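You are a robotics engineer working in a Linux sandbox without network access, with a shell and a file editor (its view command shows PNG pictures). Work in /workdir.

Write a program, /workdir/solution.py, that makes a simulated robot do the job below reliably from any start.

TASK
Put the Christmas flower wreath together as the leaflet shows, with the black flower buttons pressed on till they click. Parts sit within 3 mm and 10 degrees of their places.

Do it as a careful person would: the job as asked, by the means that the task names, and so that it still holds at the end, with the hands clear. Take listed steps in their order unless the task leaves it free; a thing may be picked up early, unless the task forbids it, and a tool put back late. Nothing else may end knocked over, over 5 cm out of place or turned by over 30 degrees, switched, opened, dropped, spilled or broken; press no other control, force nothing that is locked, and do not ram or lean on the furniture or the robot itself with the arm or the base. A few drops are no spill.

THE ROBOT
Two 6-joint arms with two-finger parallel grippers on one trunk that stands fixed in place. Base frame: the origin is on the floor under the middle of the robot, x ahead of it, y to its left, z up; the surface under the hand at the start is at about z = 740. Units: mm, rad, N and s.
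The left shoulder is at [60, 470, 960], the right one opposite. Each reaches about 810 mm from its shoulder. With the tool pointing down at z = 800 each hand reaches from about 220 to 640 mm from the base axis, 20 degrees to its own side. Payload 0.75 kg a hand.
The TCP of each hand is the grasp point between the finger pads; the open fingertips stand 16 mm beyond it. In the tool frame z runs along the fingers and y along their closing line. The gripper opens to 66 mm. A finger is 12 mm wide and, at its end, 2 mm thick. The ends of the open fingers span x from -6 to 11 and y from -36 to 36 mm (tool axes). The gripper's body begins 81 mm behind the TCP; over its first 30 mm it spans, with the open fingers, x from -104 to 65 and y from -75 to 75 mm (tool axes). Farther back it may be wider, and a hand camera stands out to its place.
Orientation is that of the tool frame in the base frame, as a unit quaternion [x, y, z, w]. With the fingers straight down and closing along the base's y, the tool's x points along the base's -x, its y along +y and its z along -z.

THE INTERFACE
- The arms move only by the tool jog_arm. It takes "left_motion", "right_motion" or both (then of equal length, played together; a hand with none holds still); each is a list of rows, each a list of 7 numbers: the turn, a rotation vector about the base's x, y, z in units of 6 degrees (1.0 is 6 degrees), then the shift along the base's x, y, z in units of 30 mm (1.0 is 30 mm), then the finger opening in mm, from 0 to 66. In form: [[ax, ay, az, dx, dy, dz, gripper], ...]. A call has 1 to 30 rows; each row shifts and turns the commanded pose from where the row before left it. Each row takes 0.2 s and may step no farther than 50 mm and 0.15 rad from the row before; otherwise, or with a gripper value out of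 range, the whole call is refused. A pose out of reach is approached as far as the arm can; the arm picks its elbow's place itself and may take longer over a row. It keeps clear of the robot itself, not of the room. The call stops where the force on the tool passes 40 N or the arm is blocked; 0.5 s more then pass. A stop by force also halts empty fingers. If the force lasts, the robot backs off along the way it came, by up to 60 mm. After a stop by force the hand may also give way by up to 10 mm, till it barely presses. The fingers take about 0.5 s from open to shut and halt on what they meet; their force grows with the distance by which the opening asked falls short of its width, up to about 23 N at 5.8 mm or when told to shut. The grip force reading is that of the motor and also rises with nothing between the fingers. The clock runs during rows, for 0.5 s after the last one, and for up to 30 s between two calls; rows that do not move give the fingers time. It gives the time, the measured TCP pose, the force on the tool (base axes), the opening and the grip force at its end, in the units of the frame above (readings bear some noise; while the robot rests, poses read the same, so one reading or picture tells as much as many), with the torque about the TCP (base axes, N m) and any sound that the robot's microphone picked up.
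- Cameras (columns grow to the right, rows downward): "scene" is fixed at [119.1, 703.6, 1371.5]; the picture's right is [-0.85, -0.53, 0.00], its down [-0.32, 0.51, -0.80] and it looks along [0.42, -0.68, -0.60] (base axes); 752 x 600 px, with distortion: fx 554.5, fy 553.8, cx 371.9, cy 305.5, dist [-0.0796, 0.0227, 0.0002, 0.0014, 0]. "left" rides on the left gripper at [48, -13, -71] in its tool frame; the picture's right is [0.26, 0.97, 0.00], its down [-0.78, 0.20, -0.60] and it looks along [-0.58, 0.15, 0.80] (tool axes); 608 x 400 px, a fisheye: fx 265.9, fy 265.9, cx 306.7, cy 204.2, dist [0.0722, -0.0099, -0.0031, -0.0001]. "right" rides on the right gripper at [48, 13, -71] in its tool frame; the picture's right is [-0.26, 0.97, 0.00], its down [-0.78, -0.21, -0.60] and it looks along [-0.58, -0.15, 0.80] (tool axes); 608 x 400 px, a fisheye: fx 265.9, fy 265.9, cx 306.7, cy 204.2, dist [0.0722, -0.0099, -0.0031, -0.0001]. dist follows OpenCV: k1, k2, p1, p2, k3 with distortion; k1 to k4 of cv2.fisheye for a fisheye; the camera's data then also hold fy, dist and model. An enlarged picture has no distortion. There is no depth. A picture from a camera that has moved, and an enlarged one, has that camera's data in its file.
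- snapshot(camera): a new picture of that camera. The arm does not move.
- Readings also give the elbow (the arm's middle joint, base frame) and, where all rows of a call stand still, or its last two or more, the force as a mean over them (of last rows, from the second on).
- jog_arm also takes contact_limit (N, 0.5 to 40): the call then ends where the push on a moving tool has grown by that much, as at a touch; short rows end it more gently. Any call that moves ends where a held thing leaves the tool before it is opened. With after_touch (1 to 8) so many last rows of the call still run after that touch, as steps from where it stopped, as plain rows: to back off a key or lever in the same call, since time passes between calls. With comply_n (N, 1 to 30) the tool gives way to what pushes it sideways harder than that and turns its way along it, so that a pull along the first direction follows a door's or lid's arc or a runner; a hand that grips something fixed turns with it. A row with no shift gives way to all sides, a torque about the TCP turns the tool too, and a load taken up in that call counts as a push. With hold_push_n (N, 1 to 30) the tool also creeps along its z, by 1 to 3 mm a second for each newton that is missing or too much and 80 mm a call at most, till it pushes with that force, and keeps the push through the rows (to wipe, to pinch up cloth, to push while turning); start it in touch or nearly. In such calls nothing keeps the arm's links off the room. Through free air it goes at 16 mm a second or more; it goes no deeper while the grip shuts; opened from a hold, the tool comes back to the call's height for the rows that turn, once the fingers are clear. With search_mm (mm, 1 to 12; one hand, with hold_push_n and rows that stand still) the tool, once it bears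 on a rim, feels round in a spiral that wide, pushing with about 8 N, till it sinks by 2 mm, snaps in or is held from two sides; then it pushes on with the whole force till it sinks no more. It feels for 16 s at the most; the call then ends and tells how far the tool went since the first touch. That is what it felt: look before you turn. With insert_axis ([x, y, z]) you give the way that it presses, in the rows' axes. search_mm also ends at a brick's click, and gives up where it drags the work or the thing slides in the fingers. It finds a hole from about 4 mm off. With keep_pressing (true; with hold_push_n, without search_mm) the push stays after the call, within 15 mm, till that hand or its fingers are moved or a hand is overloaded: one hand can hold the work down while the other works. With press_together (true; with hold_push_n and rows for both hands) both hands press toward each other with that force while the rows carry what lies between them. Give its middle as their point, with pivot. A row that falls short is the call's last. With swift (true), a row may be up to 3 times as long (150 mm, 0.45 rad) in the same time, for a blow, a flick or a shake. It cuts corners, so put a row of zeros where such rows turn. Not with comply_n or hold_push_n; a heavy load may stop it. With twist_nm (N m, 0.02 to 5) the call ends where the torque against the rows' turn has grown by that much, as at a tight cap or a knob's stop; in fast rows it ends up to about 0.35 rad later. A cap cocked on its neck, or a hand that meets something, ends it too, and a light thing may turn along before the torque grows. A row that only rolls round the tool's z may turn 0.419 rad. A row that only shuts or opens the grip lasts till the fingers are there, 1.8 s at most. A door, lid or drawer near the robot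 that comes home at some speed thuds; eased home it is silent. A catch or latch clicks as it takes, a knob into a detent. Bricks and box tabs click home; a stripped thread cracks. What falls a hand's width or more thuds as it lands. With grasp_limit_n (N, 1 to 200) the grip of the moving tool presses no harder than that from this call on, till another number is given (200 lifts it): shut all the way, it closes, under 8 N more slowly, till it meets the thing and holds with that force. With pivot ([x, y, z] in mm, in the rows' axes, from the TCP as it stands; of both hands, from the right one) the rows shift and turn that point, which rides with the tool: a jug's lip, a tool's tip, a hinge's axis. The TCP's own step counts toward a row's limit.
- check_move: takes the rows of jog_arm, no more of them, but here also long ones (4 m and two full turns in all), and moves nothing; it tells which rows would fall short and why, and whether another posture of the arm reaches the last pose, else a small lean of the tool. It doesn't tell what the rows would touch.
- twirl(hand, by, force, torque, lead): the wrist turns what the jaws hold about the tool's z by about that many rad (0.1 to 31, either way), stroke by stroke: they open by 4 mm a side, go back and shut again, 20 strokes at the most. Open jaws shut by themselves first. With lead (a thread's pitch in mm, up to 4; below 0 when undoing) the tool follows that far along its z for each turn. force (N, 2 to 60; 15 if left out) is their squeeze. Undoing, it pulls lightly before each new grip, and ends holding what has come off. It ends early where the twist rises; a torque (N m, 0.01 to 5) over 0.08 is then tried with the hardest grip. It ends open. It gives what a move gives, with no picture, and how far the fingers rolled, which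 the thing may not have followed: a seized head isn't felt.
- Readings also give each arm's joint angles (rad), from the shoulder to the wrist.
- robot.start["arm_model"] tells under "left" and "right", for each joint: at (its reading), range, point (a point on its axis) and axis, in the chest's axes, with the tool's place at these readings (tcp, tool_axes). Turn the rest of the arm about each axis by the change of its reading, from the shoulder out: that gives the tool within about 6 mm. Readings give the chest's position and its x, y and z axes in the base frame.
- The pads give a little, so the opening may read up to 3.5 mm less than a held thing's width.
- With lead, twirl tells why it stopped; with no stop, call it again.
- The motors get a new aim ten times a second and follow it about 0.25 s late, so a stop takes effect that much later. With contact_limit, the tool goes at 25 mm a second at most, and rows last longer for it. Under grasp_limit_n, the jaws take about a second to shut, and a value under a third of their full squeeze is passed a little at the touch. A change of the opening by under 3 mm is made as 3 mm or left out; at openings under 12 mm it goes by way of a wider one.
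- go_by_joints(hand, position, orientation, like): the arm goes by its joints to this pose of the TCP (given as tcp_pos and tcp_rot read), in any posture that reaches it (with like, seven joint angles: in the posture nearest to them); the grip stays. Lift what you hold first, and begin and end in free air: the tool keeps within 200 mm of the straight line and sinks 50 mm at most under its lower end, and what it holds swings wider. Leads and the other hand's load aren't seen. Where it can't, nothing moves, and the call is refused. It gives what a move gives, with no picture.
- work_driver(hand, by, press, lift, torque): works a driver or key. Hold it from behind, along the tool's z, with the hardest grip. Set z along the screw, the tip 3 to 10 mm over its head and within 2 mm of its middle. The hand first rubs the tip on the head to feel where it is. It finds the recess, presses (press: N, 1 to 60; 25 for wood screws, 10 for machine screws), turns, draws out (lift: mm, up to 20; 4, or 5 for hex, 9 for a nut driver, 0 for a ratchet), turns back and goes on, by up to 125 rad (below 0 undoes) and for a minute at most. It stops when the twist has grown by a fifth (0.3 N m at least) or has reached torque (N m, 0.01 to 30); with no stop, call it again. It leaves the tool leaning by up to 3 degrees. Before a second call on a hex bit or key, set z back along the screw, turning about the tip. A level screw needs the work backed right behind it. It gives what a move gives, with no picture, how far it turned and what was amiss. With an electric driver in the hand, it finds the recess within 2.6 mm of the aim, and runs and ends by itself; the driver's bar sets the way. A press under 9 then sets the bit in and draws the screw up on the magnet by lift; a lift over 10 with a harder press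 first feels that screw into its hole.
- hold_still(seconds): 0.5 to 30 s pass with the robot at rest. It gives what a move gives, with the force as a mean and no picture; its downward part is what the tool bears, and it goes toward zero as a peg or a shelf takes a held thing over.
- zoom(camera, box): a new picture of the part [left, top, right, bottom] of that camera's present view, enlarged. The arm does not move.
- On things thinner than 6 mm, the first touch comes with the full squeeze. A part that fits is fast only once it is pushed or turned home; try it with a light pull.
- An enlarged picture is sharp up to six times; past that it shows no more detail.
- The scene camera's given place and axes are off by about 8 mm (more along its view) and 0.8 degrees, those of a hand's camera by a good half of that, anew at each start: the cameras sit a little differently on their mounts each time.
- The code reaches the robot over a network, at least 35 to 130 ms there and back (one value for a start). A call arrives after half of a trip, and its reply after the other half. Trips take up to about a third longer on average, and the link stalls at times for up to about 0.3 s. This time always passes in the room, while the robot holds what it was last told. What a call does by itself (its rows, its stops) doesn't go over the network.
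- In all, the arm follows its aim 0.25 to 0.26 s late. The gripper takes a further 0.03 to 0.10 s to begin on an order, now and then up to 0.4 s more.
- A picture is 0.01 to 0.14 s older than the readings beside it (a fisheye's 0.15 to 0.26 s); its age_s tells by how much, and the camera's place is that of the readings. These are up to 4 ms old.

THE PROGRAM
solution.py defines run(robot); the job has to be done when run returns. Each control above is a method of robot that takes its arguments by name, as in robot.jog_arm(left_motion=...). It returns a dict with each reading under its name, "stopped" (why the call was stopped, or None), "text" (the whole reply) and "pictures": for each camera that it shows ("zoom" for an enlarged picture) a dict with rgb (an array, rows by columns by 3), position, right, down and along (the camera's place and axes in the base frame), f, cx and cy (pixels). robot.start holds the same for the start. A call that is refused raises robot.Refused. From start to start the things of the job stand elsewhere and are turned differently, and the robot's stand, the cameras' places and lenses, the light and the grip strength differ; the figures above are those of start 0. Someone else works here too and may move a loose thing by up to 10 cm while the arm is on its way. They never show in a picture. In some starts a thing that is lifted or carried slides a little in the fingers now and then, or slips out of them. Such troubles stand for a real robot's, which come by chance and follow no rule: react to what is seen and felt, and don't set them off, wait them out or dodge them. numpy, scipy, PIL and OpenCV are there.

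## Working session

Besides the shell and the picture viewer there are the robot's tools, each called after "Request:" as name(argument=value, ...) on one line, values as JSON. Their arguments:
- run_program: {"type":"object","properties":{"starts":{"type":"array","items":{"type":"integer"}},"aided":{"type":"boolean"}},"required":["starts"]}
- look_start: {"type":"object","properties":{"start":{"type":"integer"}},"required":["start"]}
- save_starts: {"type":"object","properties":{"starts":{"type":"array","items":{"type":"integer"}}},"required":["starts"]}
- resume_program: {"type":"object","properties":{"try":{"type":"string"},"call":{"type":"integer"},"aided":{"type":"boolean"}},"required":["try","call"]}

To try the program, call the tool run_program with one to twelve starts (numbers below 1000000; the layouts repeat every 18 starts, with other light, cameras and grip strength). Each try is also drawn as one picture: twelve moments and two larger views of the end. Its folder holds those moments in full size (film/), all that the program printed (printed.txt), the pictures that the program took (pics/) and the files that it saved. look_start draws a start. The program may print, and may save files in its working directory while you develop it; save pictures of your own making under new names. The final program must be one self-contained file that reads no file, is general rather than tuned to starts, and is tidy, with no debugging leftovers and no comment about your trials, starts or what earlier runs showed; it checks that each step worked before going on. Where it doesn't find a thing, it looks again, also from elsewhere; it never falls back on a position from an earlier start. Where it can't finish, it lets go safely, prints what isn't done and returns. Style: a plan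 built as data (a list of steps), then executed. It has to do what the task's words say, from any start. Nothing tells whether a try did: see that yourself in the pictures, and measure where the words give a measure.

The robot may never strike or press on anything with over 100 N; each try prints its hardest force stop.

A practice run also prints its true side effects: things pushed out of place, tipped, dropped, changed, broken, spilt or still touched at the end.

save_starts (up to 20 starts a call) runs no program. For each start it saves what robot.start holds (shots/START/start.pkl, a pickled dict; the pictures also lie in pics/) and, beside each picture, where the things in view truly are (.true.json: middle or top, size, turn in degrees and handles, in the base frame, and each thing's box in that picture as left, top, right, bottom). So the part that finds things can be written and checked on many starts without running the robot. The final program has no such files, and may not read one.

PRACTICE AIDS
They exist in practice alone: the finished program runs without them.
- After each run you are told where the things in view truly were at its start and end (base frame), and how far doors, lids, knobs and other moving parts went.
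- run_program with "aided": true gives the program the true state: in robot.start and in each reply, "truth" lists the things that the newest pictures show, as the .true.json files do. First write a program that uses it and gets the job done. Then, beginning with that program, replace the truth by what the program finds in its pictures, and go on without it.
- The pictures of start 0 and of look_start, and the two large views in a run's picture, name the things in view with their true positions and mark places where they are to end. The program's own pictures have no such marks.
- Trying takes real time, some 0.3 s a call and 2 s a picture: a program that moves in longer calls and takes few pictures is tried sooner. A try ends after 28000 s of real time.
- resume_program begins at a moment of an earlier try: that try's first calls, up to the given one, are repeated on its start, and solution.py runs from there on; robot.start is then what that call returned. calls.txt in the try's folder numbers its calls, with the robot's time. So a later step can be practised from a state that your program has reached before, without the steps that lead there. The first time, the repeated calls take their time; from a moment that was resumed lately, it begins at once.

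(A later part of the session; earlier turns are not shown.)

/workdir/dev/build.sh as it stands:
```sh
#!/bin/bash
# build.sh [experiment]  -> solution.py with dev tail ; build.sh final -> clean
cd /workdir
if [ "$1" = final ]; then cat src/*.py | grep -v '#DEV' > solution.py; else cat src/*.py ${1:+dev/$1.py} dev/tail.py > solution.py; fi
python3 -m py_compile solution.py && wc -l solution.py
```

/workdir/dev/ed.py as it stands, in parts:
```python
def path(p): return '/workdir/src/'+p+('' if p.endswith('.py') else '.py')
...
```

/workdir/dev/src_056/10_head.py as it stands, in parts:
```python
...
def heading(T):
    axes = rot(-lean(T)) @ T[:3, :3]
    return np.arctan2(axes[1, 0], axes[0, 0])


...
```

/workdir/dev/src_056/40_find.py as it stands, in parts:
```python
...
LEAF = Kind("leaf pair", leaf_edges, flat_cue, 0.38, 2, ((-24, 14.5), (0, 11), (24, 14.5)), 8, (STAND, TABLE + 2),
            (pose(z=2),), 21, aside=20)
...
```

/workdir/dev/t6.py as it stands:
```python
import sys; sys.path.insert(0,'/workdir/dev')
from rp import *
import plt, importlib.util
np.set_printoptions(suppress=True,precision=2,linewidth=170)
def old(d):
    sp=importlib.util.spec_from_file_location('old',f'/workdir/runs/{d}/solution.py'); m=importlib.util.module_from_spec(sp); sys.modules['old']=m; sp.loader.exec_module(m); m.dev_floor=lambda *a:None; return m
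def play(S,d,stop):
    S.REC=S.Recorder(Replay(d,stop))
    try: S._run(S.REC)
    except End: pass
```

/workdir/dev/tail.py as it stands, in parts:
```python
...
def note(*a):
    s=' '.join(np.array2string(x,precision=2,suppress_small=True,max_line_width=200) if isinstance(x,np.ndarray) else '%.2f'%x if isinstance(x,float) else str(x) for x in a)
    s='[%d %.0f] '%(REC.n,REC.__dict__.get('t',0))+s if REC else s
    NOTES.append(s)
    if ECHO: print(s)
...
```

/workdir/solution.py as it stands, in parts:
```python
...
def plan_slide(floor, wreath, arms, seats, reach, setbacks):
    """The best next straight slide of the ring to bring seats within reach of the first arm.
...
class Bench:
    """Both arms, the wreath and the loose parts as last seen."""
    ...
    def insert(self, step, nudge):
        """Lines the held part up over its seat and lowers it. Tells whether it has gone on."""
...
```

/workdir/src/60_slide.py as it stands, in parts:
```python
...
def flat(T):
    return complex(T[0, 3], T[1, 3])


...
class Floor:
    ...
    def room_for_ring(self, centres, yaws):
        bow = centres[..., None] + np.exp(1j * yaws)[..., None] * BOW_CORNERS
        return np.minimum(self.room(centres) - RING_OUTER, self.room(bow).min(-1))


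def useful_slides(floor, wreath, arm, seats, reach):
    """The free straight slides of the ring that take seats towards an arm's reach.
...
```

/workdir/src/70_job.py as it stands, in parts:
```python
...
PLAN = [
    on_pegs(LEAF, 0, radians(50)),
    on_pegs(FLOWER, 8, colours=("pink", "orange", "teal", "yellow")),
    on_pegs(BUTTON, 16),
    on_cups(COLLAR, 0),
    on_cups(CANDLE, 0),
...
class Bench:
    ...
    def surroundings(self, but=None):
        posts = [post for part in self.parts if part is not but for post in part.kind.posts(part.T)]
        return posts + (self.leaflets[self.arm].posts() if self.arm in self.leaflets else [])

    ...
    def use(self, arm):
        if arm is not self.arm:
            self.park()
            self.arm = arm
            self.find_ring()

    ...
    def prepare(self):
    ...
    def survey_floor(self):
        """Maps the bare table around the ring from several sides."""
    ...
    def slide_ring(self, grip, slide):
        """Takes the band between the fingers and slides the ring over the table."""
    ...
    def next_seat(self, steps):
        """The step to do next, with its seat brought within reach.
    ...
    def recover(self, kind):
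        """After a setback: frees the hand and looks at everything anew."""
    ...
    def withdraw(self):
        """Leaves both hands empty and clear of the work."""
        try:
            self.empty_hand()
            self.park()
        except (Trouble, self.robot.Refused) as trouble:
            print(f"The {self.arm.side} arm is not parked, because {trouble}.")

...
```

```bash
cd /workdir; ls runs/05*/log.pkl; nproc; dev/build.sh; cat > dev/t29.py <<'E'
import sys,time; sys.path.insert(0,'/workdir/dev')
from t6 import *
import solution as N
N.note=lambda *a:None
d=sys.argv[1]; S=old(d); S.note=lambda *a:None
B=[]
init=S.Bench.__init__
def i2(self,r): init(self,r); B.append(self)
S.Bench.__init__=i2
ps=S.plan_slide
def both(floor,wreath,arms,seats,reach,setbacks):
    t=time.process_time(); a=ps(floor,wreath,arms,seats,reach,setbacks); t1=time.process_time()
    b=B[0]; posts=N.Bench.surroundings(b)
    n=N.plan_slide(floor,wreath,arms,N.useful_slides(floor,wreath,arms[0],seats,reach),0.0,posts,setbacks); t2=time.process_time()
    same=(a is None and n is None) or (a and n and a[0] is n[0] and np.allclose(a[1],n[1]) and np.allclose(a[2],n[2],atol=1e-3))
    print(d,len(wreath.done),'same' if same else ('DIFF',a and (a[0].side,S.ps(a[1]),np.array(a[2])),n and (n[0].side,S.ps(n[1]),np.array(n[2]))),'%.1f %.1f'%(t1-t,t2-t1),flush=True)
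    return a
S.plan_slide=both
play(S,d,None)
E
ls -d runs/050* | sed 's/runs.//' | xargs -P 6 -I{} sh -c 'OMP_NUM_THREADS=1 timeout 550 python3 dev/t29.py {} > /tmp/{}.txt 2>&1'; cat /tmp/050_*.txt | grep -c same;  cat /tmp/050_*.txt | grep -v same; cat /tmp/050_*.txt | head -20
```

```text
runs/050_start504/log.pkl
runs/050_start506/log.pkl
runs/050_start507/log.pkl
runs/050_start508/log.pkl
runs/050_start511/log.pkl
runs/050_start512/log.pkl
runs/050_start513/log.pkl
runs/050_start514/log.pkl
runs/050_start516/log.pkl
runs/050_start517/log.pkl
runs/050_start519/log.pkl
runs/050_start521/log.pkl
runs/054_start504/log.pkl
runs/054_start513/log.pkl
runs/054_start612/log.pkl
runs/054_start613/log.pkl
runs/054_start628/log.pkl
runs/054_start727/log.pkl
runs/054_start730/log.pkl
runs/054_start732/log.pkl
runs/055_start730/log.pkl
2
2191 solution.py
0
Traceback (most recent call last):
  File "/workdir/dev/t29.py", line 19, in <module>
    play(S,d,None)
    ~~~~^^^^^^^^^^
  File "/workdir/dev/t6.py", line 9, in play
    try: S._run(S.REC)
         ~~~~~~^^^^^^^
  File "/workdir/runs/050_start504/solution.py", line 2095, in run
    bench.work_through(PLAN)
    ~~~~~~~~~~~~~~~~~~^^^^^^
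  File "/workdir/runs/050_start504/solution.py", line 2041, in work_through
    self.advance(todo)
    ~~~~~~~~~~~~^^^^^^
  File "/workdir/runs/050_start504/solution.py", line 1981, in advance
    step = self.next_seat([step for step in todo if any(p.side == self.arm.side for p in self.loose([step]))])
  File "/workdir/runs/050_start504/solution.py", line 1549, in next_seat
    self.bring_ring(steps)
    ~~~~~~~~~~~~~~~^^^^^^^
  File "/workdir/runs/050_start504/solution.py", line 1529, in bring_ring
    plan = plan_slide(floor, self.wreath, arms, [s.seat for s in steps], seat_reach(steps[0].kind.slants[0]))
TypeError: both() missing 1 required positional argument: 'setbacks'
Traceback (most recent call last):
  File "/workdir/dev/t29.py", line 19, in <module>
    play(S,d,None)
    ~~~~^^^^^^^^^^
  File "/workdir/dev/t6.py", line 9, in play
    try: S._run(S.REC)
         ~~~~~~^^^^^^^
  File "/workdir/runs/050_start506/solution.py", line 2095, in run
    bench.work_through(PLAN)
    ~~~~~~~~~~~~~~~~~~^^^^^^
  File "/workdir/runs/050_start506/solution.py", line 2041, in work_through
    self.advance(todo)
    ~~~~~~~~~~~~^^^^^^
  File "/workdir/runs/050_start506/solution.py", line 1981, in advance
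    step = self.next_seat([step for step in todo if any(p.side == self.arm.side for p in self.loose([step]))])
  File "/workdir/runs/050_start506/solution.py", line 1549, in next_seat
    self.bring_ring(steps)
    ~~~~~~~~~~~~~~~^^^^^^^
  File "/workdir/runs/050_start506/solution.py", line 1529, in bring_ring
    plan = plan_slide(floor, self.wreath, arms, [s.seat for s in steps], seat_reach(steps[0].kind.slants[0]))
TypeError: both() missing 1 required positional argument: 'setbacks'
Traceback (most recent call last):
  File "/workdir/dev/t29.py", line 19, in <module>
    play(S,d,None)
    ~~~~^^^^^^^^^^
  File "/workdir/dev/t6.py", line 9, in play
    try: S._run(S.REC)
         ~~~~~~^^^^^^^
  File "/workdir/runs/050_start507/solution.py", line 2095, in run
    bench.work_through(PLAN)
    ~~~~~~~~~~~~~~~~~~^^^^^^
  File "/workdir/runs/050_start507/solution.py", line 2041, in work_through
    self.advance(todo)
    ~~~~~~~~~~~~^^^^^^
  File "/workdir/runs/050_start507/solution.py", line 1981, in advance
    step = self.next_seat([step for step in todo if any(p.side == self.arm.side for p in self.loose([step]))])
  File "/workdir/runs/050_start507/solution.py", line 1549, in next_seat
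    self.bring_ring(steps)
    ~~~~~~~~~~~~~~~^^^^^^^
  File "/workdir/runs/050_start507/solution.py", line 1529, in bring_ring
    plan = plan_slide(floor, self.wreath, arms, [s.seat for s in steps], seat_reach(steps[0].kind.slants[0]))
TypeError: both() missing 1 required positional argument: 'setbacks'
Traceback (most recent call last):
  File "/workdir/dev/t29.py", line 19, in <module>
    play(S,d,None)
    ~~~~^^^^^^^^^^
  File "/workdir/dev/t6.py", line 9, in play
    try: S._run(S.REC)
         ~~~~~~^^^^^^^
  File "/workdir/runs/050_start508/solution.py", line 2095, in run
    bench.work_through(PLAN)
    ~~~~~~~~~~~~~~~~~~^^^^^^
  File "/workdir/runs/050_start508/solution.py", line 2041, in work_through
    self.advance(todo)
    ~~~~~~~~~~~~^^^^^^
  File "/workdir/runs/050_start508/solution.py", line 1981, in advance
    step = self.next_seat([step for step in todo if any(p.side == self.arm.side for p in self.loose([step]))])
  File "/workdir/runs/050_start508/solution.py", line 1549, in next_seat
    self.bring_ring(steps)
    ~~~~~~~~~~~~~~~^^^^^^^
  File "/workdir/runs/050_start508/solution.py", line 1529, in bring_ring
    plan = plan_slide(floor, self.wreath, arms, [s.seat for s in steps], seat_reach(steps[0].kind.slants[0]))
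TypeError: both() missing 1 required positional argument: 'setbacks'
Traceback (most recent call last):
  File "/workdir/dev/t29.py", line 19, in <module>
    play(S,d,None)
    ~~~~^^^^^^^^^^
  File "/workdir/dev/t6.py", line 9, in play
    try: S._run(S.REC)
         ~~~~~~^^^^^^^
  File "/workdir/runs/050_start511/solution.py", line 2095, in run
    bench.work_through(PLAN)
    ~~~~~~~~~~~~~~~~~~^^^^^^
  File "/workdir/runs/050_start511/solution.py", line 2041, in work_through
    self.advance(todo)
    ~~~~~~~~~~~~^^^^^^
  File "/workdir/runs/050_start511/solution.py", line 1981, in advance
    step = self.next_seat([step for step in todo if any(p.side == self.arm.side for p in self.loose([step]))])
  File "/workdir/runs/050_start511/solution.py", line 1549, in next_seat
    self.bring_ring(steps)
    ~~~~~~~~~~~~~~~^^^^^^^
  File "/workdir/runs/050_start511/solution.py", line 1529, in bring_ring
    plan = plan_slide(floor, self.wreath, arms, [s.seat for s in steps], seat_reach(steps[0].kind.slants[0]))
TypeError: both() missing 1 required positional argument: 'setbacks'
Traceback (most recent call last):
  File "/workdir/dev/t29.py", line 19, in <module>
    play(S,d,None)
    ~~~~^^^^^^^^^^
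  File "/workdir/dev/t6.py", line 9, in play
    try: S._run(S.REC)
         ~~~~~~^^^^^^^
  File "/workdir/runs/050_start512/solution.py", line 2095, in run
    bench.work_through(PLAN)
    ~~~~~~~~~~~~~~~~~~^^^^^^
  File "/workdir/runs/050_start512/solution.py", line 2041, in work_through
    self.advance(todo)
    ~~~~~~~~~~~~^^^^^^
  File "/workdir/runs/050_start512/solution.py", line 1981, in advance
    step = self.next_seat([step for step in todo if any(p.side == self.arm.side for p in self.loose([step]))])
  File "/workdir/runs/050_start512/solution.py", line 1549, in next_seat
    self.bring_ring(steps)
    ~~~~~~~~~~~~~~~^^^^^^^
  File "/workdir/runs/050_start512/solution.py", line 1529, in bring_ring
    plan = plan_slide(floor, self.wreath, arms, [s.seat for s in steps], seat_reach(steps[0].kind.slants[0]))
TypeError: both() missing 1 required positional argument: 'setbacks'
Traceback (most recent call last):
  File "/workdir/dev/t29.py", line 19, in <module>
    play(S,d,None)
    ~~~~^^^^^^^^^^
  File "/workdir/dev/t6.py", line 9, in play
    try: S._run(S.REC)
         ~~~~~~^^^^^^^
  File "/workdir/runs/050_start513/solution.py", line 2095, in run
    bench.work_through(PLAN)
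    ~~~~~~~~~~~~~~~~~~^^^^^^
  File "/workdir/runs/050_start513/solution.py", line 2041, in work_through
    self.advance(todo)
    ~~~~~~~~~~~~^^^^^^
  File "/workdir/runs/050_start513/solution.py", line 1981, in advance
    step = self.next_seat([step for step in todo if any(p.side == self.arm.side for p in self.loose([step]))])
  File "/workdir/runs/050_start513/solution.py", line 1549, in next_seat
    self.bring_ring(steps)
    ~~~~~~~~~~~~~~~^^^^^^^
  File "/workdir/runs/050_start513/solution.py", line 1529, in bring_ring
    plan = plan_slide(floor, self.wreath, arms, [s.seat for s in steps], seat_reach(steps[0].kind.slants[0]))
TypeError: both() missing 1 required positional argument: 'setbacks'
Traceback (most recent call last):
  File "/workdir/dev/t29.py", line 19, in <module>
    play(S,d,None)
    ~~~~^^^^^^^^^^
  File "/workdir/dev/t6.py", line 9, in play
    try: S._run(S.REC)
         ~~~~~~^^^^^^^
  File "/workdir/runs/050_start514/solution.py", line 2095, in run
    bench.work_through(PLAN)
    ~~~~~~~~~~~~~~~~~~^^^^^^
  File "/workdir/runs/050_start514/solution.py", line 2041, in work_through
    self.advance(todo)
    ~~~~~~~~~~~~^^^^^^
  File "/workdir/runs/050_start514/solution.py", line 1981, in advance
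    step = self.next_seat([step for step in todo if any(p.side == self.arm.side for p in self.loose([step]))])
  File "/workdir/runs/050_start514/solution.py", line 1549, in next_seat
    self.bring_ring(steps)
    ~~~~~~~~~~~~~~~^^^^^^^
  File "/workdir/runs/050_start514/solution.py", line 1529, in bring_ring
    plan = plan_slide(floor, self.wreath, arms, [s.seat for s in steps], seat_reach(steps[0].kind.slants[0]))
TypeError: both() missing 1 required positional argument: 'setbacks'
Traceback (most recent call last):
  File "/workdir/dev/t29.py", line 19, in <module>
    play(S,d,None)
    ~~~~^^^^^^^^^^
  File "/workdir/dev/t6.py", line 9, in play
    try: S._run(S.REC)
         ~~~~~~^^^^^^^
  File "/workdir/runs/050_start516/solution.py", line 2095, in run
    bench.work_through(PLAN)
    ~~~~~~~~~~~~~~~~~~^^^^^^
  File "/workdir/runs/050_start516/solution.py", line 2041, in work_through
    self.advance(todo)
    ~~~~~~~~~~~~^^^^^^
  File "/workdir/runs/050_start516/solution.py", line 1981, in advance
    step = self.next_seat([step for step in todo if any(p.side == self.arm.side for p in self.loose([step]))])
  File "/workdir/runs/050_start516/solution.py", line 1549, in next_seat
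    self.bring_ring(steps)
    ~~~~~~~~~~~~~~~^^^^^^^
  File "/workdir/runs/050_start516/solution.py", line 1529, in bring_ring
    plan = plan_slide(floor, self.wreath, arms, [s.seat for s in steps], seat_reach(steps[0].kind.slants[0]))
TypeError: both() missing 1 required positional argument: 'setbacks'
Traceback (most recent call last):
  File "/workdir/dev/t29.py", line 19, in <module>
    play(S,d,None)
    ~~~~^^^^^^^^^^
  File "/workdir/dev/t6.py", line 9, in play
    try: S._run(S.REC)
         ~~~~~~^^^^^^^
  File "/workdir/runs/050_start517/solution.py", line 2095, in run
    bench.work_through(PLAN)
    ~~~~~~~~~~~~~~~~~~^^^^^^
  File "/workdir/runs/050_start517/solution.py", line 2041, in work_through
    self.advance(todo)
    ~~~~~~~~~~~~^^^^^^
  File "/workdir/runs/050_start517/solution.py", line 1981, in advance
    step = self.next_seat([step for step in todo if any(p.side == self.arm.side for p in self.loose([step]))])
  File "/workdir/runs/050_start517/solution.py", line 1549, in next_seat
    self.bring_ring(steps)
    ~~~~~~~~~~~~~~~^^^^^^^
  File "/workdir/runs/050_start517/solution.py", line 1529, in bring_ring
    plan = plan_slide(floor, self.wreath, arms, [s.seat for s in steps], seat_reach(steps[0].kind.slants[0]))
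TypeError: both() missing 1 required positional argument: 'setbacks'
Traceback (most recent call last):
  File "/workdir/dev/t29.py", line 19, in <module>
    play(S,d,None)
    ~~~~^^^^^^^^^^
  File "/workdir/dev/t6.py", line 9, in play
    try: S._run(S.REC)
         ~~~~~~^^^^^^^
  File "/workdir/runs/050_start519/solution.py", line 2095, in run
    bench.work_through(PLAN)
    ~~~~~~~~~~~~~~~~~~^^^^^^
  File "/workdir/runs/050_start519/solution.py", line 2041, in work_through
    self.advance(todo)
    ~~~~~~~~~~~~^^^^^^
  File "/workdir/runs/050_start519/solution.py", line 1981, in advance
    step = self.next_seat([step for step in todo if any(p.side == self.arm.side for p in self.loose([step]))])
  File "/workdir/runs/050_start519/solution.py", line 1549, in next_seat
    self.bring_ring(steps)
    ~~~~~~~~~~~~~~~^^^^^^^
  File "/workdir/runs/050_start519/solution.py", line 1529, in bring_ring
    plan = plan_slide(floor, self.wreath, arms, [s.seat for s in steps], seat_reach(steps[0].kind.slants[0]))
TypeError: both() missing 1 required positional argument: 'setbacks'
Traceback (most recent call last):
  File "/workdir/dev/t29.py", line 19, in <module>
    play(S,d,None)
    ~~~~^^^^^^^^^^
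  File "/workdir/dev/t6.py", line 9, in play
    try: S._run(S.REC)
         ~~~~~~^^^^^^^
  File "/workdir/runs/050_start521/solution.py", line 2095, in run
    bench.work_through(PLAN)
    ~~~~~~~~~~~~~~~~~~^^^^^^
  File "/workdir/runs/050_start521/solution.py", line 2041, in work_through
    self.advance(todo)
    ~~~~~~~~~~~~^^^^^^
  File "/workdir/runs/050_start521/solution.py", line 1981, in advance
    step = self.next_seat([step for step in todo if any(p.side == self.arm.side for p in self.loose([step]))])
  File "/workdir/runs/050_start521/solution.py", line 1549, in next_seat
    self.bring_ring(steps)
    ~~~~~~~~~~~~~~~^^^^^^^
  File "/workdir/runs/050_start521/solution.py", line 1529, in bring_ring
    plan = plan_slide(floor, self.wreath, arms, [s.seat for s in steps], seat_reach(steps[0].kind.slants[0]))
TypeError: both() missing 1 required positional argument: 'setbacks'
Traceback (most recent call last):
  File "/workdir/dev/t29.py", line 19, in <module>
    play(S,d,None)
    ~~~~^^^^^^^^^^
  File "/workdir/dev/t6.py", line 9, in play
    try: S._run(S.REC)
         ~~~~~~^^^^^^^
  File "/workdir/runs/050_start504/solution.py", line 2095, in run
    bench.work_through(PLAN)
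    ~~~~~~~~~~~~~~~~~~^^^^^^
  File "/workdir/runs/050_start504/solution.py", line 2041, in work_through
    self.advance(todo)
    ~~~~~~~~~~~~^^^^^^
  File "/workdir/runs/050_start504/solution.py", line 1981, in advance
    step = self.next_seat([step for step in todo if any(p.side == self.arm.side for p in self.loose([step]))])
  File "/workdir/runs/050_start504/solution.py", line 1549, in next_seat
    self.bring_ring(steps)
    ~~~~~~~~~~~~~~~^^^^^^^
  File "/workdir/runs/050_start504/solution.py", line 1529, in bring_ring
    plan = plan_slide(floor, self.wreath, arms, [s.seat for s in steps], seat_reach(steps[0].kind.slants[0]))
```

```bash
cd /workdir; sed -i 's/def both(floor,wreath,arms,seats,reach,setbacks):/def both(floor,wreath,arms,seats,reach,*rest):\n    setbacks=rest[0] if rest else []/; s/a=ps(floor,wreath,arms,seats,reach,setbacks)/a=ps(floor,wreath,arms,seats,reach,*rest)/' dev/t29.py; rm /tmp/050_*.txt; echo 050_start504 050_start506 050_start513 050_start516 | tr ' ' '\n' | xargs -P 2 -I{} sh -c 'OMP_NUM_THREADS=1 timeout 280 python3 dev/t29.py {} > /tmp/{}.txt 2>&1'; cat /tmp/050_*.txt | grep -c same;  cat /tmp/050_*.txt | grep -v same | cut -c1-330 | head -20; cat /tmp/050_*.txt | grep same | head -8
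```

```text
85
The wreath is complete.
The wreath is complete.
The wreath is complete.
The wreath is complete.
050_start504 0 same 0.1 0.1
050_start504 0 same 0.1 0.1
050_start504 2 same 0.1 0.1
050_start504 2 same 0.1 0.1
050_start504 2 same 0.1 0.1
050_start504 6 same 0.1 0.1
050_start504 6 same 0.1 0.1
050_start504 6 same 0.1 0.1
```

```bash
cd /workdir; cat > dev/x9.py <<'E'

# experiment: push the ring far out with leaning grips, then let the ordinary code fetch it back
def run(robot):
    b=Bench(robot); b.prepare()
    def D(c): return np.minimum(abs(c-complex(60,470)),abs(c-complex(60,-470)))
    for rnd,(pitch,want) in enumerate(((28,692),(-28,705),(-40,725),(-40,715))):
        try:
            for rep in range(2):
                floor=b.survey_floor(); c,yaw=flat(b.wreath.T),heading(b.wreath.T)
                if D(c)>want-8: break
                t=np.arange(-20,21)*8.0; x,y,tu=np.meshgrid(t,t,np.radians([-20,-10,0,10,20]))
                al=np.linspace(0,1,13); C=c+(x+1j*y).ravel()[:,None]*al; Y=yaw+tu.ravel()[:,None]*al
                room=floor.room_for_ring(C,Y); ok=(room.min(1)>=min(6,room[0,0]-1))&(D(C[:,-1])>D(c)+5)
                sl=(C[ok],Y[ok],abs(D(C[ok][:,-1])-want))
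                arms=sorted(b.arms.values(),key=lambda o:o is not b.arm); arm=b.arm
                plan=plan_slide(floor,b.wreath,arms,sl,radians(pitch),b.surroundings(),[])
                if not plan: print('no push',pitch); break
                b.use(plan[0]); b.slide_ring(*plan[1:]); b.use(arm)
            print('pushed with',pitch,'to',b.wreath.T[:2,3].round(),'D',round(D(flat(b.wreath.T))))
        except Trouble as e:
            print('push trouble',e); b.recover(LEAF); b.use(b.arms['left'])
        note('FETCH')
        for k in range(3):
            try:
                b.next_seat(PLAN[0]); print('  fetched to',b.wreath.T[:2,3].round()); break
            except Trouble as e:
                print('  fetch trouble',e); b.recover(LEAF); b.use(b.arms['left'])
    b.withdraw()
E
dev/build.sh x9
```

```text
2219 solution.py
```

Request:
run_program(starts=[12,9,8,7])

```text
start 12: the program ran to its end; ended at 760 s after 589 calls; force stops 0; side effects: none; picture: runs/057_start12/film.png
truly, at the start (base frame, mm): wreath ring middle [540.0, -39.0, 759.0], turned 84.0 degrees; wooden leaf pair middle [432.0, 373.0, 760.0], turned 175.0 degrees; pink wooden flower middle [595.0, 295.0, 760.0], turned 85.0 degrees; holly collar middle [373.0, -304.0, 761.0], turned 127.0 degrees; red battery candle middle [543.0, -250.0, 794.0], turned 97.0 degrees; wooden leaf pair middle [426.0, 309.0, 760.0], turned 175.0 degrees; orange wooden flower middle [525.0, 365.0, 760.0], turned 110.0 degrees; holly collar middle [384.0, -403.0, 761.0], turned 127.0 degrees; red battery candle middle [549.0, -306.0, 794.0], turned 97.0 degrees; wooden leaf pair middle [420.0, 245.0, 760.0], turned 175.0 degrees; teal wooden flower middle [512.0, 238.0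, 760.0], turned 135.0 degrees; holly collar middle [462.0, -294.0, 761.0], turned 127.0 degrees; red battery candle middle [556.0, -361.0, 794.0], turned 97.0 degrees; wooden leaf pair middle [414.0, 182.0, 760.0], turned 175.0 degrees; yellow wooden flower middle [581.0, 166.0, 760.0], turned 160.0 degrees; holly collar middle [474.0, -393.0, 761.0], turned 127.0 degrees
truly, at the end (base frame, mm): wreath ring middle [620.0, -23.0, 759.0], turned 47.0 degrees; wooden leaf pair middle [432.0, 373.0, 760.0], turned 175.0 degrees; pink wooden flower middle [595.0, 295.0, 760.0], turned 85.0 degrees; holly collar middle [373.0, -304.0, 761.0], turned 127.0 degrees; red battery candle middle [543.0, -250.0, 794.0], turned 97.0 degrees; wooden leaf pair middle [426.0, 309.0, 760.0], turned 175.0 degrees; orange wooden flower middle [525.0, 365.0, 760.0], turned 110.0 degrees; holly collar middle [384.0, -403.0, 761.0], turned 127.0 degrees; red battery candle middle [549.0, -306.0, 794.0], turned 97.0 degrees; wooden leaf pair middle [420.0, 245.0, 760.0], turned 175.0 degrees; teal wooden flower middle [512.0, 238.0, 760.0], turned 135.0 degrees; red battery candle middle [556.0, -361.0, 794.0], turned 97.0 degrees; wooden leaf pair middle [414.0, 182.0, 760.0], turned 175.0 degrees; yellow wooden flower middle [581.0, 166.0, 760.0], turned 160.0 degrees; holly collar middle [474.0, -393.0, 761.0], turned 127.0 degrees; red battery candle middle [562.0, -417.0, 794.0], turned 97.0 degrees
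pushed with 28 to [568. -10.] D 685
  fetched to [422.  -3.]
pushed with -28 to [598. -18.] D 703
  fetch trouble the ring cannot be brought within reach
  fetch trouble the ring cannot be brought within reach
  fetch trouble the ring cannot be brought within reach
pushed with -40 to [609. -21.] D 709
  fetch trouble the ring cannot be brought within reach
  fetch trouble the ring cannot be brought within reach
  fetch trouble the ring cannot be brought within reach
pushed with -40 to [609. -19.] D 710
  fetch trouble the ring cannot be brought within reach
  fetch trouble the ring cannot be brought within reach
  fetch trouble the ring cannot be brought within reach

start 9: the program ran to its end; ended at 718 s after 499 calls; force stops 0; side effects: none; picture: runs/057_start9/film.png
truly, at the start (base frame, mm): wreath ring middle [528.0, -56.0, 759.0], turned -83.0 degrees; wooden leaf pair middle [367.0, 381.0, 760.0], turned -173.0 degrees; pink wooden flower middle [543.0, 339.0, 760.0], turned 97.0 degrees; holly collar middle [386.0, -290.0, 761.0], turned 117.0 degrees; red battery candle middle [562.0, -263.0, 794.0], turned 87.0 degrees; wooden leaf pair middle [374.0, 318.0, 760.0], turned -173.0 degrees; orange wooden flower middle [460.0, 393.0, 760.0], turned 122.0 degrees; holly collar middle [381.0, -389.0, 761.0], turned 117.0 degrees; red battery candle middle [559.0, -319.0, 794.0], turned 87.0 degrees; wooden leaf pair middle [382.0, 254.0, 760.0], turned -173.0 degrees; teal wooden flower middle [474.0, 266.0, 760.0], turned 147.0 degrees; holly collar middle [475.0, -294.0, 761.0], turned 117.0 degrees; red battery candle middle [557.0, -375.0, 794.0], turned 87.0 degrees; wooden leaf pair middle [389.0, 191.0, 760.0], turned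 -173.0 degrees; yellow wooden flower middle [556.0, 210.0, 760.0], turned 172.0 degrees; holly collar middle [471.0, -393.0, 761.0], turned 117.0 degrees
truly, at the end (base frame, mm): wreath ring middle [466.0, 32.0, 759.0], turned -91.0 degrees; wooden leaf pair middle [367.0, 381.0, 760.0], turned -173.0 degrees; pink wooden flower middle [543.0, 339.0, 760.0], turned 97.0 degrees; holly collar middle [386.0, -290.0, 761.0], turned 117.0 degrees; red battery candle middle [562.0, -263.0, 794.0], turned 87.0 degrees; wooden leaf pair middle [374.0, 318.0, 760.0], turned -173.0 degrees; orange wooden flower middle [460.0, 393.0, 760.0], turned 122.0 degrees; holly collar middle [381.0, -389.0, 761.0], turned 117.0 degrees; red battery candle middle [559.0, -319.0, 794.0], turned 87.0 degrees; wooden leaf pair middle [382.0, 254.0, 760.0], turned -173.0 degrees; teal wooden flower middle [474.0, 266.0, 760.0], turned 147.0 degrees; holly collar middle [475.0, -294.0, 761.0], turned 117.0 degrees; red battery candle middle [557.0, -375.0, 794.0], turned 87.0 degrees; wooden leaf pair middle [389.0, 191.0, 760.0], turned -173.0 degrees; yellow wooden flower middle [556.0, 210.0, 760.0], turned 172.0 degrees; holly collar middle [471.0, -393.0, 761.0], turned 117.0 degrees
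pushed with 28 to [598. -31.] D 695
  fetched to [472.  21.]
pushed with -28 to [625. -51.] D 703
  fetched to [477.  27.]
pushed with -40 to [605.   1.] D 719
  fetched to [512.  27.]
pushed with -40 to [598. -18.] D 703
  fetched to [477.  25.]

start 8: the program ran to its end; ended at 481 s after 325 calls; force stops 0; side effects: none; picture: runs/057_start8/film.png
truly, at the start (base frame, mm): wreath ring middle [497.0, 39.0, 759.0], turned -77.0 degrees; wooden leaf pair middle [402.0, 467.0, 760.0], turned 176.0 degrees; pink wooden flower middle [567.0, 392.0, 760.0], turned 86.0 degrees; holly collar middle [378.0, -203.0, 761.0], turned 122.0 degrees; red battery candle middle [552.0, -161.0, 794.0], turned 92.0 degrees; wooden leaf pair middle [397.0, 403.0, 760.0], turned 176.0 degrees; orange wooden flower middle [495.0, 461.0, 760.0], turned 111.0 degrees; holly collar middle [382.0, -302.0, 761.0], turned 122.0 degrees; red battery candle middle [554.0, -217.0, 794.0], turned 92.0 degrees; wooden leaf pair middle [392.0, 339.0, 760.0], turned 176.0 degrees; teal wooden flower middle [485.0, 333.0, 760.0], turned 136.0 degrees; holly collar middle [468.0, -199.0, 761.0], turned 122.0 degrees; red battery candle middle [556.0, -273.0, 794.0], turned 92.0 degrees; wooden leaf pair middle [388.0, 276.0, 760.0], turned 176.0 degrees; yellow wooden flower middle [556.0, 263.0, 760.0], turned 161.0 degrees; holly collar middle [472.0, -299.0, 761.0], turned 122.0 degrees
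truly, at the end (base frame, mm): wreath ring middle [420.0, 80.0, 759.0], turned -40.0 degrees; wooden leaf pair middle [402.0, 467.0, 760.0], turned 176.0 degrees; holly collar middle [378.0, -203.0, 761.0], turned 122.0 degrees; red battery candle middle [552.0, -161.0, 794.0], turned 92.0 degrees; wooden leaf pair middle [397.0, 403.0, 760.0], turned 176.0 degrees; orange wooden flower middle [495.0, 461.0, 760.0], turned 111.0 degrees; holly collar middle [382.0, -302.0, 761.0], turned 122.0 degrees; red battery candle middle [554.0, -217.0, 794.0], turned 92.0 degrees; wooden leaf pair middle [392.0, 339.0, 760.0], turned 176.0 degrees; holly collar middle [468.0, -199.0, 761.0], turned 122.0 degrees; red battery candle middle [556.0, -273.0, 794.0], turned 92.0 degrees; wooden leaf pair middle [388.0, 276.0, 760.0], turned 176.0 degrees; holly collar middle [472.0, -299.0, 761.0], turned 122.0 degrees; red battery candle middle [558.0, -329.0, 794.0], turned 92.0 degrees; flower button middle [491.0, 396.0, 763.0], turned 86.0 degrees; flower board middle [475.0, 365.0, 750.0], turned -94.0 degrees
push trouble the ring has been moved
  fetched to [444.  49.]
pushed with -28 to [600.   9.] D 710
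  fetch trouble the hand does not get down far enough
  fetched to [419.  41.]
pushed with -40 to [519.  23.] D 641
  fetched to [519.  23.]
pushed with -40 to [547.  14.] D 668
  fetched to [429.  95.]

start 7: the program ran to its end; ended at 453 s after 320 calls; force stops 0; side effects: none; picture: runs/057_start7/film.png
truly, at the start (base frame, mm): wreath ring middle [479.0, 58.0, 759.0], turned 16.0 degrees; wooden leaf pair middle [412.0, 479.0, 760.0], turned 178.0 degrees; pink wooden flower middle [579.0, 411.0, 760.0], turned 88.0 degrees; holly collar middle [391.0, -186.0, 761.0], turned 120.0 degrees; red battery candle middle [566.0, -150.0, 794.0], turned 90.0 degrees; wooden leaf pair middle [409.0, 415.0, 760.0], turned 178.0 degrees; orange wooden flower middle [505.0, 477.0, 760.0], turned 113.0 degrees; holly collar middle [392.0, -286.0, 761.0], turned 120.0 degrees; red battery candle middle [566.0, -206.0, 794.0], turned 90.0 degrees; wooden leaf pair middle [407.0, 351.0, 760.0], turned 178.0 degrees; teal wooden flower middle [500.0, 349.0, 760.0], turned 138.0 degrees; holly collar middle [481.0, -185.0, 761.0], turned 120.0 degrees; red battery candle middle [567.0, -262.0, 794.0], turned 90.0 degrees; wooden leaf pair middle [405.0, 287.0, 760.0], turned 178.0 degrees; yellow wooden flower middle [573.0, 282.0, 760.0], turned 163.0 degrees; holly collar middle [482.0, -285.0, 761.0], turned 120.0 degrees
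truly, at the end (base frame, mm): wreath ring middle [539.0, 84.0, 759.0], turned -59.0 degrees; wooden leaf pair middle [412.0, 479.0, 760.0], turned 178.0 degrees; pink wooden flower middle [579.0, 411.0, 760.0], turned 88.0 degrees; holly collar middle [391.0, -186.0, 761.0], turned 120.0 degrees; red battery candle middle [566.0, -150.0, 794.0], turned 90.0 degrees; wooden leaf pair middle [409.0, 415.0, 760.0], turned 178.0 degrees; orange wooden flower middle [505.0, 477.0, 760.0], turned 113.0 degrees; holly collar middle [392.0, -286.0, 761.0], turned 120.0 degrees; red battery candle middle [566.0, -206.0, 794.0], turned 90.0 degrees; wooden leaf pair middle [407.0, 351.0, 760.0], turned 178.0 degrees; teal wooden flower middle [500.0, 349.0, 760.0], turned 138.0 degrees; holly collar middle [481.0, -185.0, 761.0], turned 120.0 degrees; red battery candle middle [567.0, -262.0, 794.0], turned 90.0 degrees; wooden leaf pair middle [405.0, 287.0, 760.0], turned 178.0 degrees; yellow wooden flower middle [573.0, 282.0, 760.0], turned 163.0 degrees; holly collar middle [482.0, -285.0, 761.0], turned 120.0 degrees
pushed with 28 to [592.  24.] D 694
  fetch trouble the fingers missed the ring
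  fetched to [422.  94.]
pushed with -28 to [604.  18.] D 708
  fetch trouble the ring has been moved
  fetched to [550.  93.]
push trouble the ring has been moved
  fetched to [550.  93.]
push trouble the ring has been moved
  fetched to [549.  92.]
```

```bash
cd /workdir; for s in 12 9; do echo == $s; grep -E "slides|plan|FETCH|band gap|slid|STOP|bears" runs/057_start$s/notes.txt | cut -c1-150 | head -75; done
```

```text
== 12
[62 85] plan 28.00 12.58 left [36.18 36.27  0.  ]
[68 98] band gap 51.50
[69 100] slid [560.25 -20.09 752.7   -0.16   0.62  -8.44] [569.49 -11.04  -7.02] 50.60
[71 101] slid [566.88 -13.5  754.52  -0.15   0.29  -8.48] [569.49 -11.04  -7.02] 50.20
[90 124] FETCH
[105 142] slides -27.90 0 7 2450 2404
[105 142] plan 0.00 inf None 0
[105 142] plan 15.00 -23.49 right [-143.55  -13.89    0.  ]
[117 169] band gap 51.50
[118 171] slid [521.35  -7.31 753.97  -0.15   0.05  -7.88] [516.7   -2.72  -7.3 ] 49.90
[120 173] slid [467.93   0.97 754.18  -0.19   0.11  -7.93] [468.65  -1.23  -7.3 ] 49.90
[122 175] slid [419.67   2.82 755.09  -0.04  -0.04  -8.21] [420.6    0.26  -7.3 ] 49.60
[131 190] slides -37.58 2 7 0 0
[131 190] plan 0.00 inf None 0
[146 208] plan -28.00 72.62 right [164.05 -50.9   -0.35]
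[157 230] band gap 51.80
[158 232] slid [466.33 -23.48 751.66  -0.32   0.3  -15.08] [471.01 -22.81 -15.61] 51.50
[160 235] slid [522.05 -46.08 750.47  -0.38   0.39 -21.96] [522.39 -48.07 -22.28] 50.60
[162 237] slid [573.25 -71.7  753.65  -0.09   0.33 -28.69] [573.77 -73.33 -28.94] 50.60
[192 274] plan -28.00 15.51 right [-12.82  67.14  -0.35]
[202 294] band gap 51.50
[203 297] slid [597.1  -14.14 752.5   -0.63   0.36 -49.92] [593.73  -8.81 -49.2 ] 51.50
[205 299] slid [597.31 -10.71 754.49  -0.04   0.1  -50.09] [593.73  -8.81 -49.2 ] 51.50
[214 314] FETCH
[235 336] slides inf 0 7 0 0
[235 336] plan 0.00 inf None 0
[235 336] plan 15.00 inf None 0
[235 336] plan -15.00 inf None 0
[235 336] plan 28.00 inf None 0
[235 336] plan -28.00 inf None 0
[235 336] plan -40.00 inf None 0
[267 374] slides inf 0 7 0 0
[267 374] plan 0.00 inf None 0
[267 374] plan 15.00 inf None 0
[267 374] plan -15.00 inf None 0
[267 374] plan 28.00 inf None 0
[267 374] plan -28.00 inf None 0
[267 374] plan -40.00 inf None 0
[299 412] slides inf 0 7 0 0
[299 412] plan 0.00 inf None 0
[299 412] plan 15.00 inf None 0
[299 412] plan -15.00 inf None 0
[299 412] plan 28.00 inf None 0
[299 412] plan -28.00 inf None 0
[299 412] plan -40.00 inf None 0
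[331 451] plan -40.00 26.68 left [16.12  7.76  0.  ]
[336 459] band gap 50.60
[337 460] slid [606.82 -28.7  749.95   0.33   0.95 -52.59] [610.97 -28.7  -52.93] 50.60
[362 486] plan -40.00 21.38 left [5.3  5.99 0.  ]
[367 494] band gap 50.60
[368 495] slid [611.25 -27.21 753.18   0.12   0.38 -49.29] [615.16 -24.71 -48.89] 50.20
[372 498] FETCH
[393 521] slides inf 0 7 0 0
[393 521] plan 0.00 inf None 0
[393 521] plan 15.00 inf None 0
[393 521] plan -15.00 inf None 0
[393 521] plan 28.00 inf None 0
[393 521] plan -28.00 inf None 0
[393 521] plan -40.00 inf None 0
[425 560] slides inf 0 7 0 0
[425 560] plan 0.00 inf None 0
[425 560] plan 15.00 inf None 0
[425 560] plan -15.00 inf None 0
[425 560] plan 28.00 inf None 0
[425 560] plan -28.00 inf None 0
[425 560] plan -40.00 inf None 0
[457 599] slides inf 0 7 0 0
[457 599] plan 0.00 inf None 0
[457 599] plan 15.00 inf None 0
[457 599] plan -15.00 inf None 0
[457 599] plan 28.00 inf None 0
[457 599] plan -28.00 inf None 0
[457 599] plan -40.00 inf None 0
[489 638] FETCH
[510 661] slides inf 0 7 0 0
== 9
[65 87] plan 28.00 13.30 right [-66.28 -16.7    0.17]
[75 109] band gap 51.60
[76 112] slid [ 592.6   -23.13  747.69   -0.69    0.75 -158.77] [ 598.29  -20.91 -159.12] 51.30
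[78 113] slid [ 601.07  -18.66  753.46   -0.5     0.26 -158.7 ] [ 598.29  -20.91 -159.12] 51.30
[108 152] FETCH
[129 174] slides -21.81 0 7 1921 1918
[129 174] plan 0.00 inf None 0
[129 174] plan 15.00 inf None 0
[129 174] plan -15.00 inf None 0
[129 174] plan 28.00 -18.56 right [105.63 -91.45  -0.26]
[143 208] band gap 51.00
[144 211] slid [ 538.61    0.54  754.02    0.08   -0.   -166.15] [ 534.22    4.32 -165.49] 50.20
[146 214] slid [ 472.09   27.96  754.9    -0.06    0.19 -173.39] [ 468.11   26.92 -172.99] 49.90
[155 229] slides -18.22 1 6.71 0 0
[155 229] plan 0.00 inf None 0
[170 247] plan -28.00 25.46 right [-129.52   83.1     0.17]
[181 270] band gap 51.60
[182 272] slid [ 512.93    8.52  750.66   -0.25    0.83 -169.07] [ 518.64    7.21 -169.06] 51.60
[184 274] slid [ 563.44  -14.69  749.58   -0.36    0.93 -165.77] [ 565.1   -14.53 -165.73] 51.30
[186 276] slid [ 610.36  -36.01  752.36    0.07    0.75 -162.46] [ 611.56  -36.27 -162.39] 51.30
[216 314] plan -28.00 19.17 right [-13.72  11.48   0.  ]
[226 334] band gap 51.60
[227 336] slid [ 619.82  -36.75  753.06    0.05    0.4  -162.27] [ 627.07  -42.48 -162.55] 51.60
[229 338] slid [ 626.03  -38.81  753.38   -0.21    0.28 -161.85] [ 627.07  -42.48 -162.55] 51.60
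[238 353] FETCH
[259 375] slides -19.07 0 7 2414 2397
[259 375] plan 0.00 inf None 0
[259 375] plan 15.00 inf None 0
[259 375] plan -15.00 inf None 0
[259 375] plan 28.00 -15.95 right [ 122.04 -110.64   -0.26]
[269 398] band gap 50.80
[270 400] slid [ 576.19  -21.82  752.11   -0.05    0.04 -167.38] [ 573.82  -17.09 -166.85] 49.60
[272 402] slid [ 529.61    3.37  753.04   -0.32    0.25 -172.03] [ 523.67    5.28 -171.85] 49.30
[274 405] slid [ 476.23   26.59  753.43   -0.17    0.28 -177.04] [ 473.52   27.65 -176.85] 49.30
[276 406] slid [ 474.69   28.06  754.54    0.04   -0.05 -177.99] [ 473.52   27.65 -176.85] 49.30
[285 421] slides -33.32 1 7 2 1
[285 421] plan 0.00 -25.61 left [ 0.45 -7.99  0.  ]
[290 430] band gap 51.60
[291 431] slid [473.6   21.71 754.32  -0.05  -0.04 174.46] [474.94  23.77 175.23] 51.30
[293 433] slid [474.73  24.7  754.03   0.16   0.09 174.62] [474.94  23.77 175.23] 51.00
[297 436] slides -34.31 2 7 0 0
[297 436] plan 0.00 inf None 0
[312 455] plan -40.00 16.71 right [-128.59   29.54    0.35]
[323 478] band gap 50.20
[324 481] slid [ 535.29   28.31  749.63   -0.61    0.52 -167.67] [ 539.76   27.71 -167.96] 50.20
[326 484] slid [ 604.95   19.8   754.73   -0.21    0.08 -157.08] [ 604.54   15.24 -157.96] 49.90
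[328 485] slid [ 606.03   15.39  755.09    0.12   -0.   -157.04] [ 604.54   15.24 -157.96] 49.90
[358 523] FETCH
[379 545] slides -10.30 0 7 1535 1533
[379 545] plan 0.00 inf None 0
[379 545] plan 15.00 inf None 0
[379 545] plan -15.00 inf None 0
[379 545] plan 28.00 inf None 0
[379 545] plan -28.00 inf None 0
[379 545] plan -40.00 -8.28 left [ 83.21 -53.55  -0.79]
[385 556] band gap 51.90
[386 559] slid [556.49  20.31 751.37   0.61  -0.03 176.38] [554.84  15.93 176.  ] 49.60
[388 561] slid [509.93  26.36 751.65   0.24  -0.18 154.69] [506.89  28.12 153.5 ] 49.30
[392 565] slides -18.23 1 7 0 0
[392 565] plan 0.00 inf None 0
[407 585] plan -40.00 10.15 left [-83.23  -6.97   0.17]
[412 593] band gap 51.60
[413 595] slid [542.33   8.71 749.07   0.4    0.85 161.49] [546.94   7.2  161.41] 51.30
[429 612] plan -40.00 9.36 left [-50.6    0.26  -0.17]
[434 621] band gap 50.50
[435 623] slid [588.68 -15.   752.09   0.59   0.   149.27] [592.65 -16.27 149.75] 50.20
[437 624] slid [597.33 -18.98 755.76   0.47   0.07 149.15] [592.65 -16.27 149.75] 49.90
[441 628] FETCH
[462 651] slides -22.84 0 7 1648 1577
[462 651] plan 0.00 inf None 0
[462 651] plan 15.00 inf None 0
[462 651] plan -15.00 inf None 0
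[462 651] plan 28.00 -18.72 right [123.34  28.07   0.52]
[473 676] band gap 50.80
[474 678] slid [543.68  10.46 752.66  -0.14   0.19 167.37] [539.61  15.47 168.36] 49.60
```

```bash
cd /workdir; for s in 8 7; do echo == $s; grep -E "slides|plan|FETCH|band gap|slid|STOP|bears" runs/057_start$s/notes.txt | cut -c1-150 | head -75; done
```

```text
== 8
[59 85] plan 28.00 9.55 left [-63.    47.31   0.35]
[73 110] FETCH
[88 131] plan -28.00 10.35 left [-143.22   60.13    0.35]
[93 140] band gap 51.50
[94 142] slid [ 493.81   37.8   749.88    0.48    0.77 -162.36] [ 495.64   34.29 -162.64] 49.90
[113 164] plan -28.00 9.74 left [-83.32  69.99   0.17]
[118 173] band gap 50.20
[119 175] slid [ 543.97   29.6   751.61    0.08    0.54 -151.77] [ 546.38   28.5  -152.13] 49.90
[121 178] slid [ 599.54    6.9   753.57    0.04    0.59 -147.19] [ 598.37   12.44 -147.13] 49.90
[123 180] slid [ 600.06    8.81  754.44   -0.16    0.01 -147.33] [ 598.37   12.44 -147.13] 49.90
[127 183] FETCH
[148 210] slides -36.22 0 7 2121 651
[148 210] plan 0.00 inf None 0
[148 210] plan 15.00 inf None 0
[148 210] plan -15.00 inf None 0
[148 210] plan 28.00 -39.70 left [ 128.68 -124.26    0.26]
[155 227] band gap 51.80
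[156 229] slid [ 547.07   26.17  753.52    0.02    0.14 -140.33] [ 545.4    24.49 -140.44] 51.80
[158 231] slid [ 487.51   33.06  754.2     0.04    0.17 -135.76] [ 486.58   34.27 -135.44] 51.80
[160 234] slid [ 427.55   45.39  754.93    0.41    0.06 -130.49] [ 427.76   44.05 -130.44] 51.80
[164 238] slides -52.80 1 7 229 229
[164 238] plan 0.00 -49.04 left [-36.34 -31.36   0.  ]
[169 247] bears 4.12
[195 286] plan -40.00 43.35 left [-91.13 133.69  -0.35]
[200 297] band gap 51.80
[201 299] slid [ 477.42   41.52  750.25    0.42    0.67 -137.21] [ 481.5    41.11 -136.97] 51.50
[220 323] plan -40.00 87.14 left [-21.11  49.34  -0.35]
[226 336] band gap 52.00
[227 338] slid [ 521.31   23.25  749.44    0.65    0.39 -156.99] [ 524.58   21.24 -156.85] 51.50
[231 342] FETCH
[246 362] plan -40.00 67.97 left [-12.06  13.21   0.17]
[251 371] band gap 50.40
[252 373] slid [ 522.92    4.93  750.84   -0.06    0.73 -148.78] [ 525.58    3.81 -148.96] 50.20
[271 395] plan -40.00 51.38 left [-15.21  20.22   0.  ]
[276 405] band gap 51.80
[277 406] slid [ 549.78   13.9   748.54    0.7     0.88 -142.96] [ 554.08   14.51 -142.61] 51.70
[281 410] FETCH
[296 431] slides -40.35 0 6.37 1187 485
[296 431] plan 0.00 -41.32 left [  71.89 -107.4     0.26]
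[302 442] band gap 51.40
[303 444] slid [ 481.6    33.18  753.37    0.2     0.02 -137.43] [ 480.64   31.94 -137.7 ] 50.60
[305 447] slid [ 422.56   57.87  753.08    0.36    0.38 -130.19] [ 420.47   55.52 -130.2 ] 50.60
[309 451] slides -52.95 2 7 33 27
[309 451] plan 0.00 -49.60 left [-35.53 -20.04   0.  ]
[316 464] band gap 51.40
[317 466] slid [ 427.8    94.14  754.01   -0.02    0.14 -130.71] [ 428.92   94.88 -130.7 ] 51.20
[321 471] slides -55.84 3 7 0 0
[321 471] plan 0.00 inf None 0
== 7
[59 81] plan 28.00 9.94 left [75.88 95.35  0.35]
[65 95] band gap 51.80
[66 97] slid [531.17  50.1  750.32   0.43   0.79 -63.44] [534.79  48.84 -63.53] 50.90
[68 99] slid [590.98  22.14 753.44   0.24   0.77 -53.33] [591.27  25.97 -53.53] 50.60
[70 101] slid [591.48  22.58 754.69  -0.07   0.06 -53.53] [591.27  25.97 -53.53] 50.60
[89 126] FETCH
[104 144] slides -36.27 0 6.15 1595 594
[104 144] plan 0.00 inf None 0
[104 144] plan 15.00 inf None 0
[104 144] plan -15.00 inf None 0
[104 144] plan 28.00 -40.34 left [-131.88 -111.5     0.  ]
[110 156] band gap 52.20
[136 194] slides -40.73 0 7 3033 2210
[136 194] plan 0.00 inf None 0
[136 194] plan 15.00 inf None 0
[136 194] plan -15.00 inf None 0
[136 194] plan 28.00 -43.13 left [-150.47  -98.37   -1.31]
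[141 206] band gap 51.50
[142 208] slid [550.97  42.   754.67   0.17  -0.17 -71.63] [548.45  39.8  -72.14] 50.20
[144 210] slid [508.46  52.09 756.48   0.13  -0.4  -90.46] [506.27  55.32 -90.89] 49.60
[146 212] slid [ 466.37   67.33  757.83   -0.18   -0.57 -108.97] [ 464.1    70.85 -109.64] 49.30
[148 214] slid [ 421.96   83.4   758.74   -0.18   -0.73 -127.59] [ 421.92   86.38 -128.39] 49.60
[152 218] slides -54.48 2 7 8 7
[152 218] plan 0.00 -49.21 left [-6.34 -4.88  0.  ]
[158 232] band gap 51.50
[159 233] slid [ 420.23   94.02  754.15    0.      0.1  -127.9 ] [ 421.75   93.22 -127.78] 51.50
[163 236] slides -54.91 3 7 0 0
[163 236] plan 0.00 inf None 0
[178 257] plan -28.00 27.06 left [-42.95 170.11  -0.35]
[183 266] band gap 51.80
[184 268] slid [ 473.64   77.52  751.63    0.33    0.2  -133.52] [ 477.05   76.43 -133.4 ] 51.80
[186 271] slid [ 529.76   54.55  751.45    0.55    0.37 -140.63] [ 531.06   53.99 -140.06] 51.80
[188 273] slid [ 586.86   27.99  753.01    0.16    0.4  -147.37] [ 585.07   31.55 -146.73] 51.80
[190 274] slid [ 585.79   28.91  753.59    0.19    0.35 -147.26] [ 585.07   31.55 -146.73] 51.80
[209 297] plan -28.00 10.01 left [-9.57 15.11  0.  ]
[216 311] band gap 51.80
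[217 312] slid [ 599.21   19.71  751.82    0.19    0.66 -147.64] [ 602.58   19.43 -147.89] 50.90
[219 314] slid [ 605.43   17.28  753.58    0.42    0.46 -147.5 ] [ 602.58   19.43 -147.89] 50.90
[223 317] FETCH
[244 343] slides -38.32 0 7 2949 2215
[244 343] plan 0.00 inf None 0
[244 343] plan 15.00 inf None 0
[244 343] plan -15.00 inf None 0
[244 343] plan 28.00 -42.44 left [ 114.64 -160.93    0.26]
[273 386] plan -40.00 26.57 left [-11.84  90.44   0.17]
[287 406] FETCH
[302 426] plan -40.00 15.62 left [-12.33  90.38   0.17]
[316 445] FETCH
```

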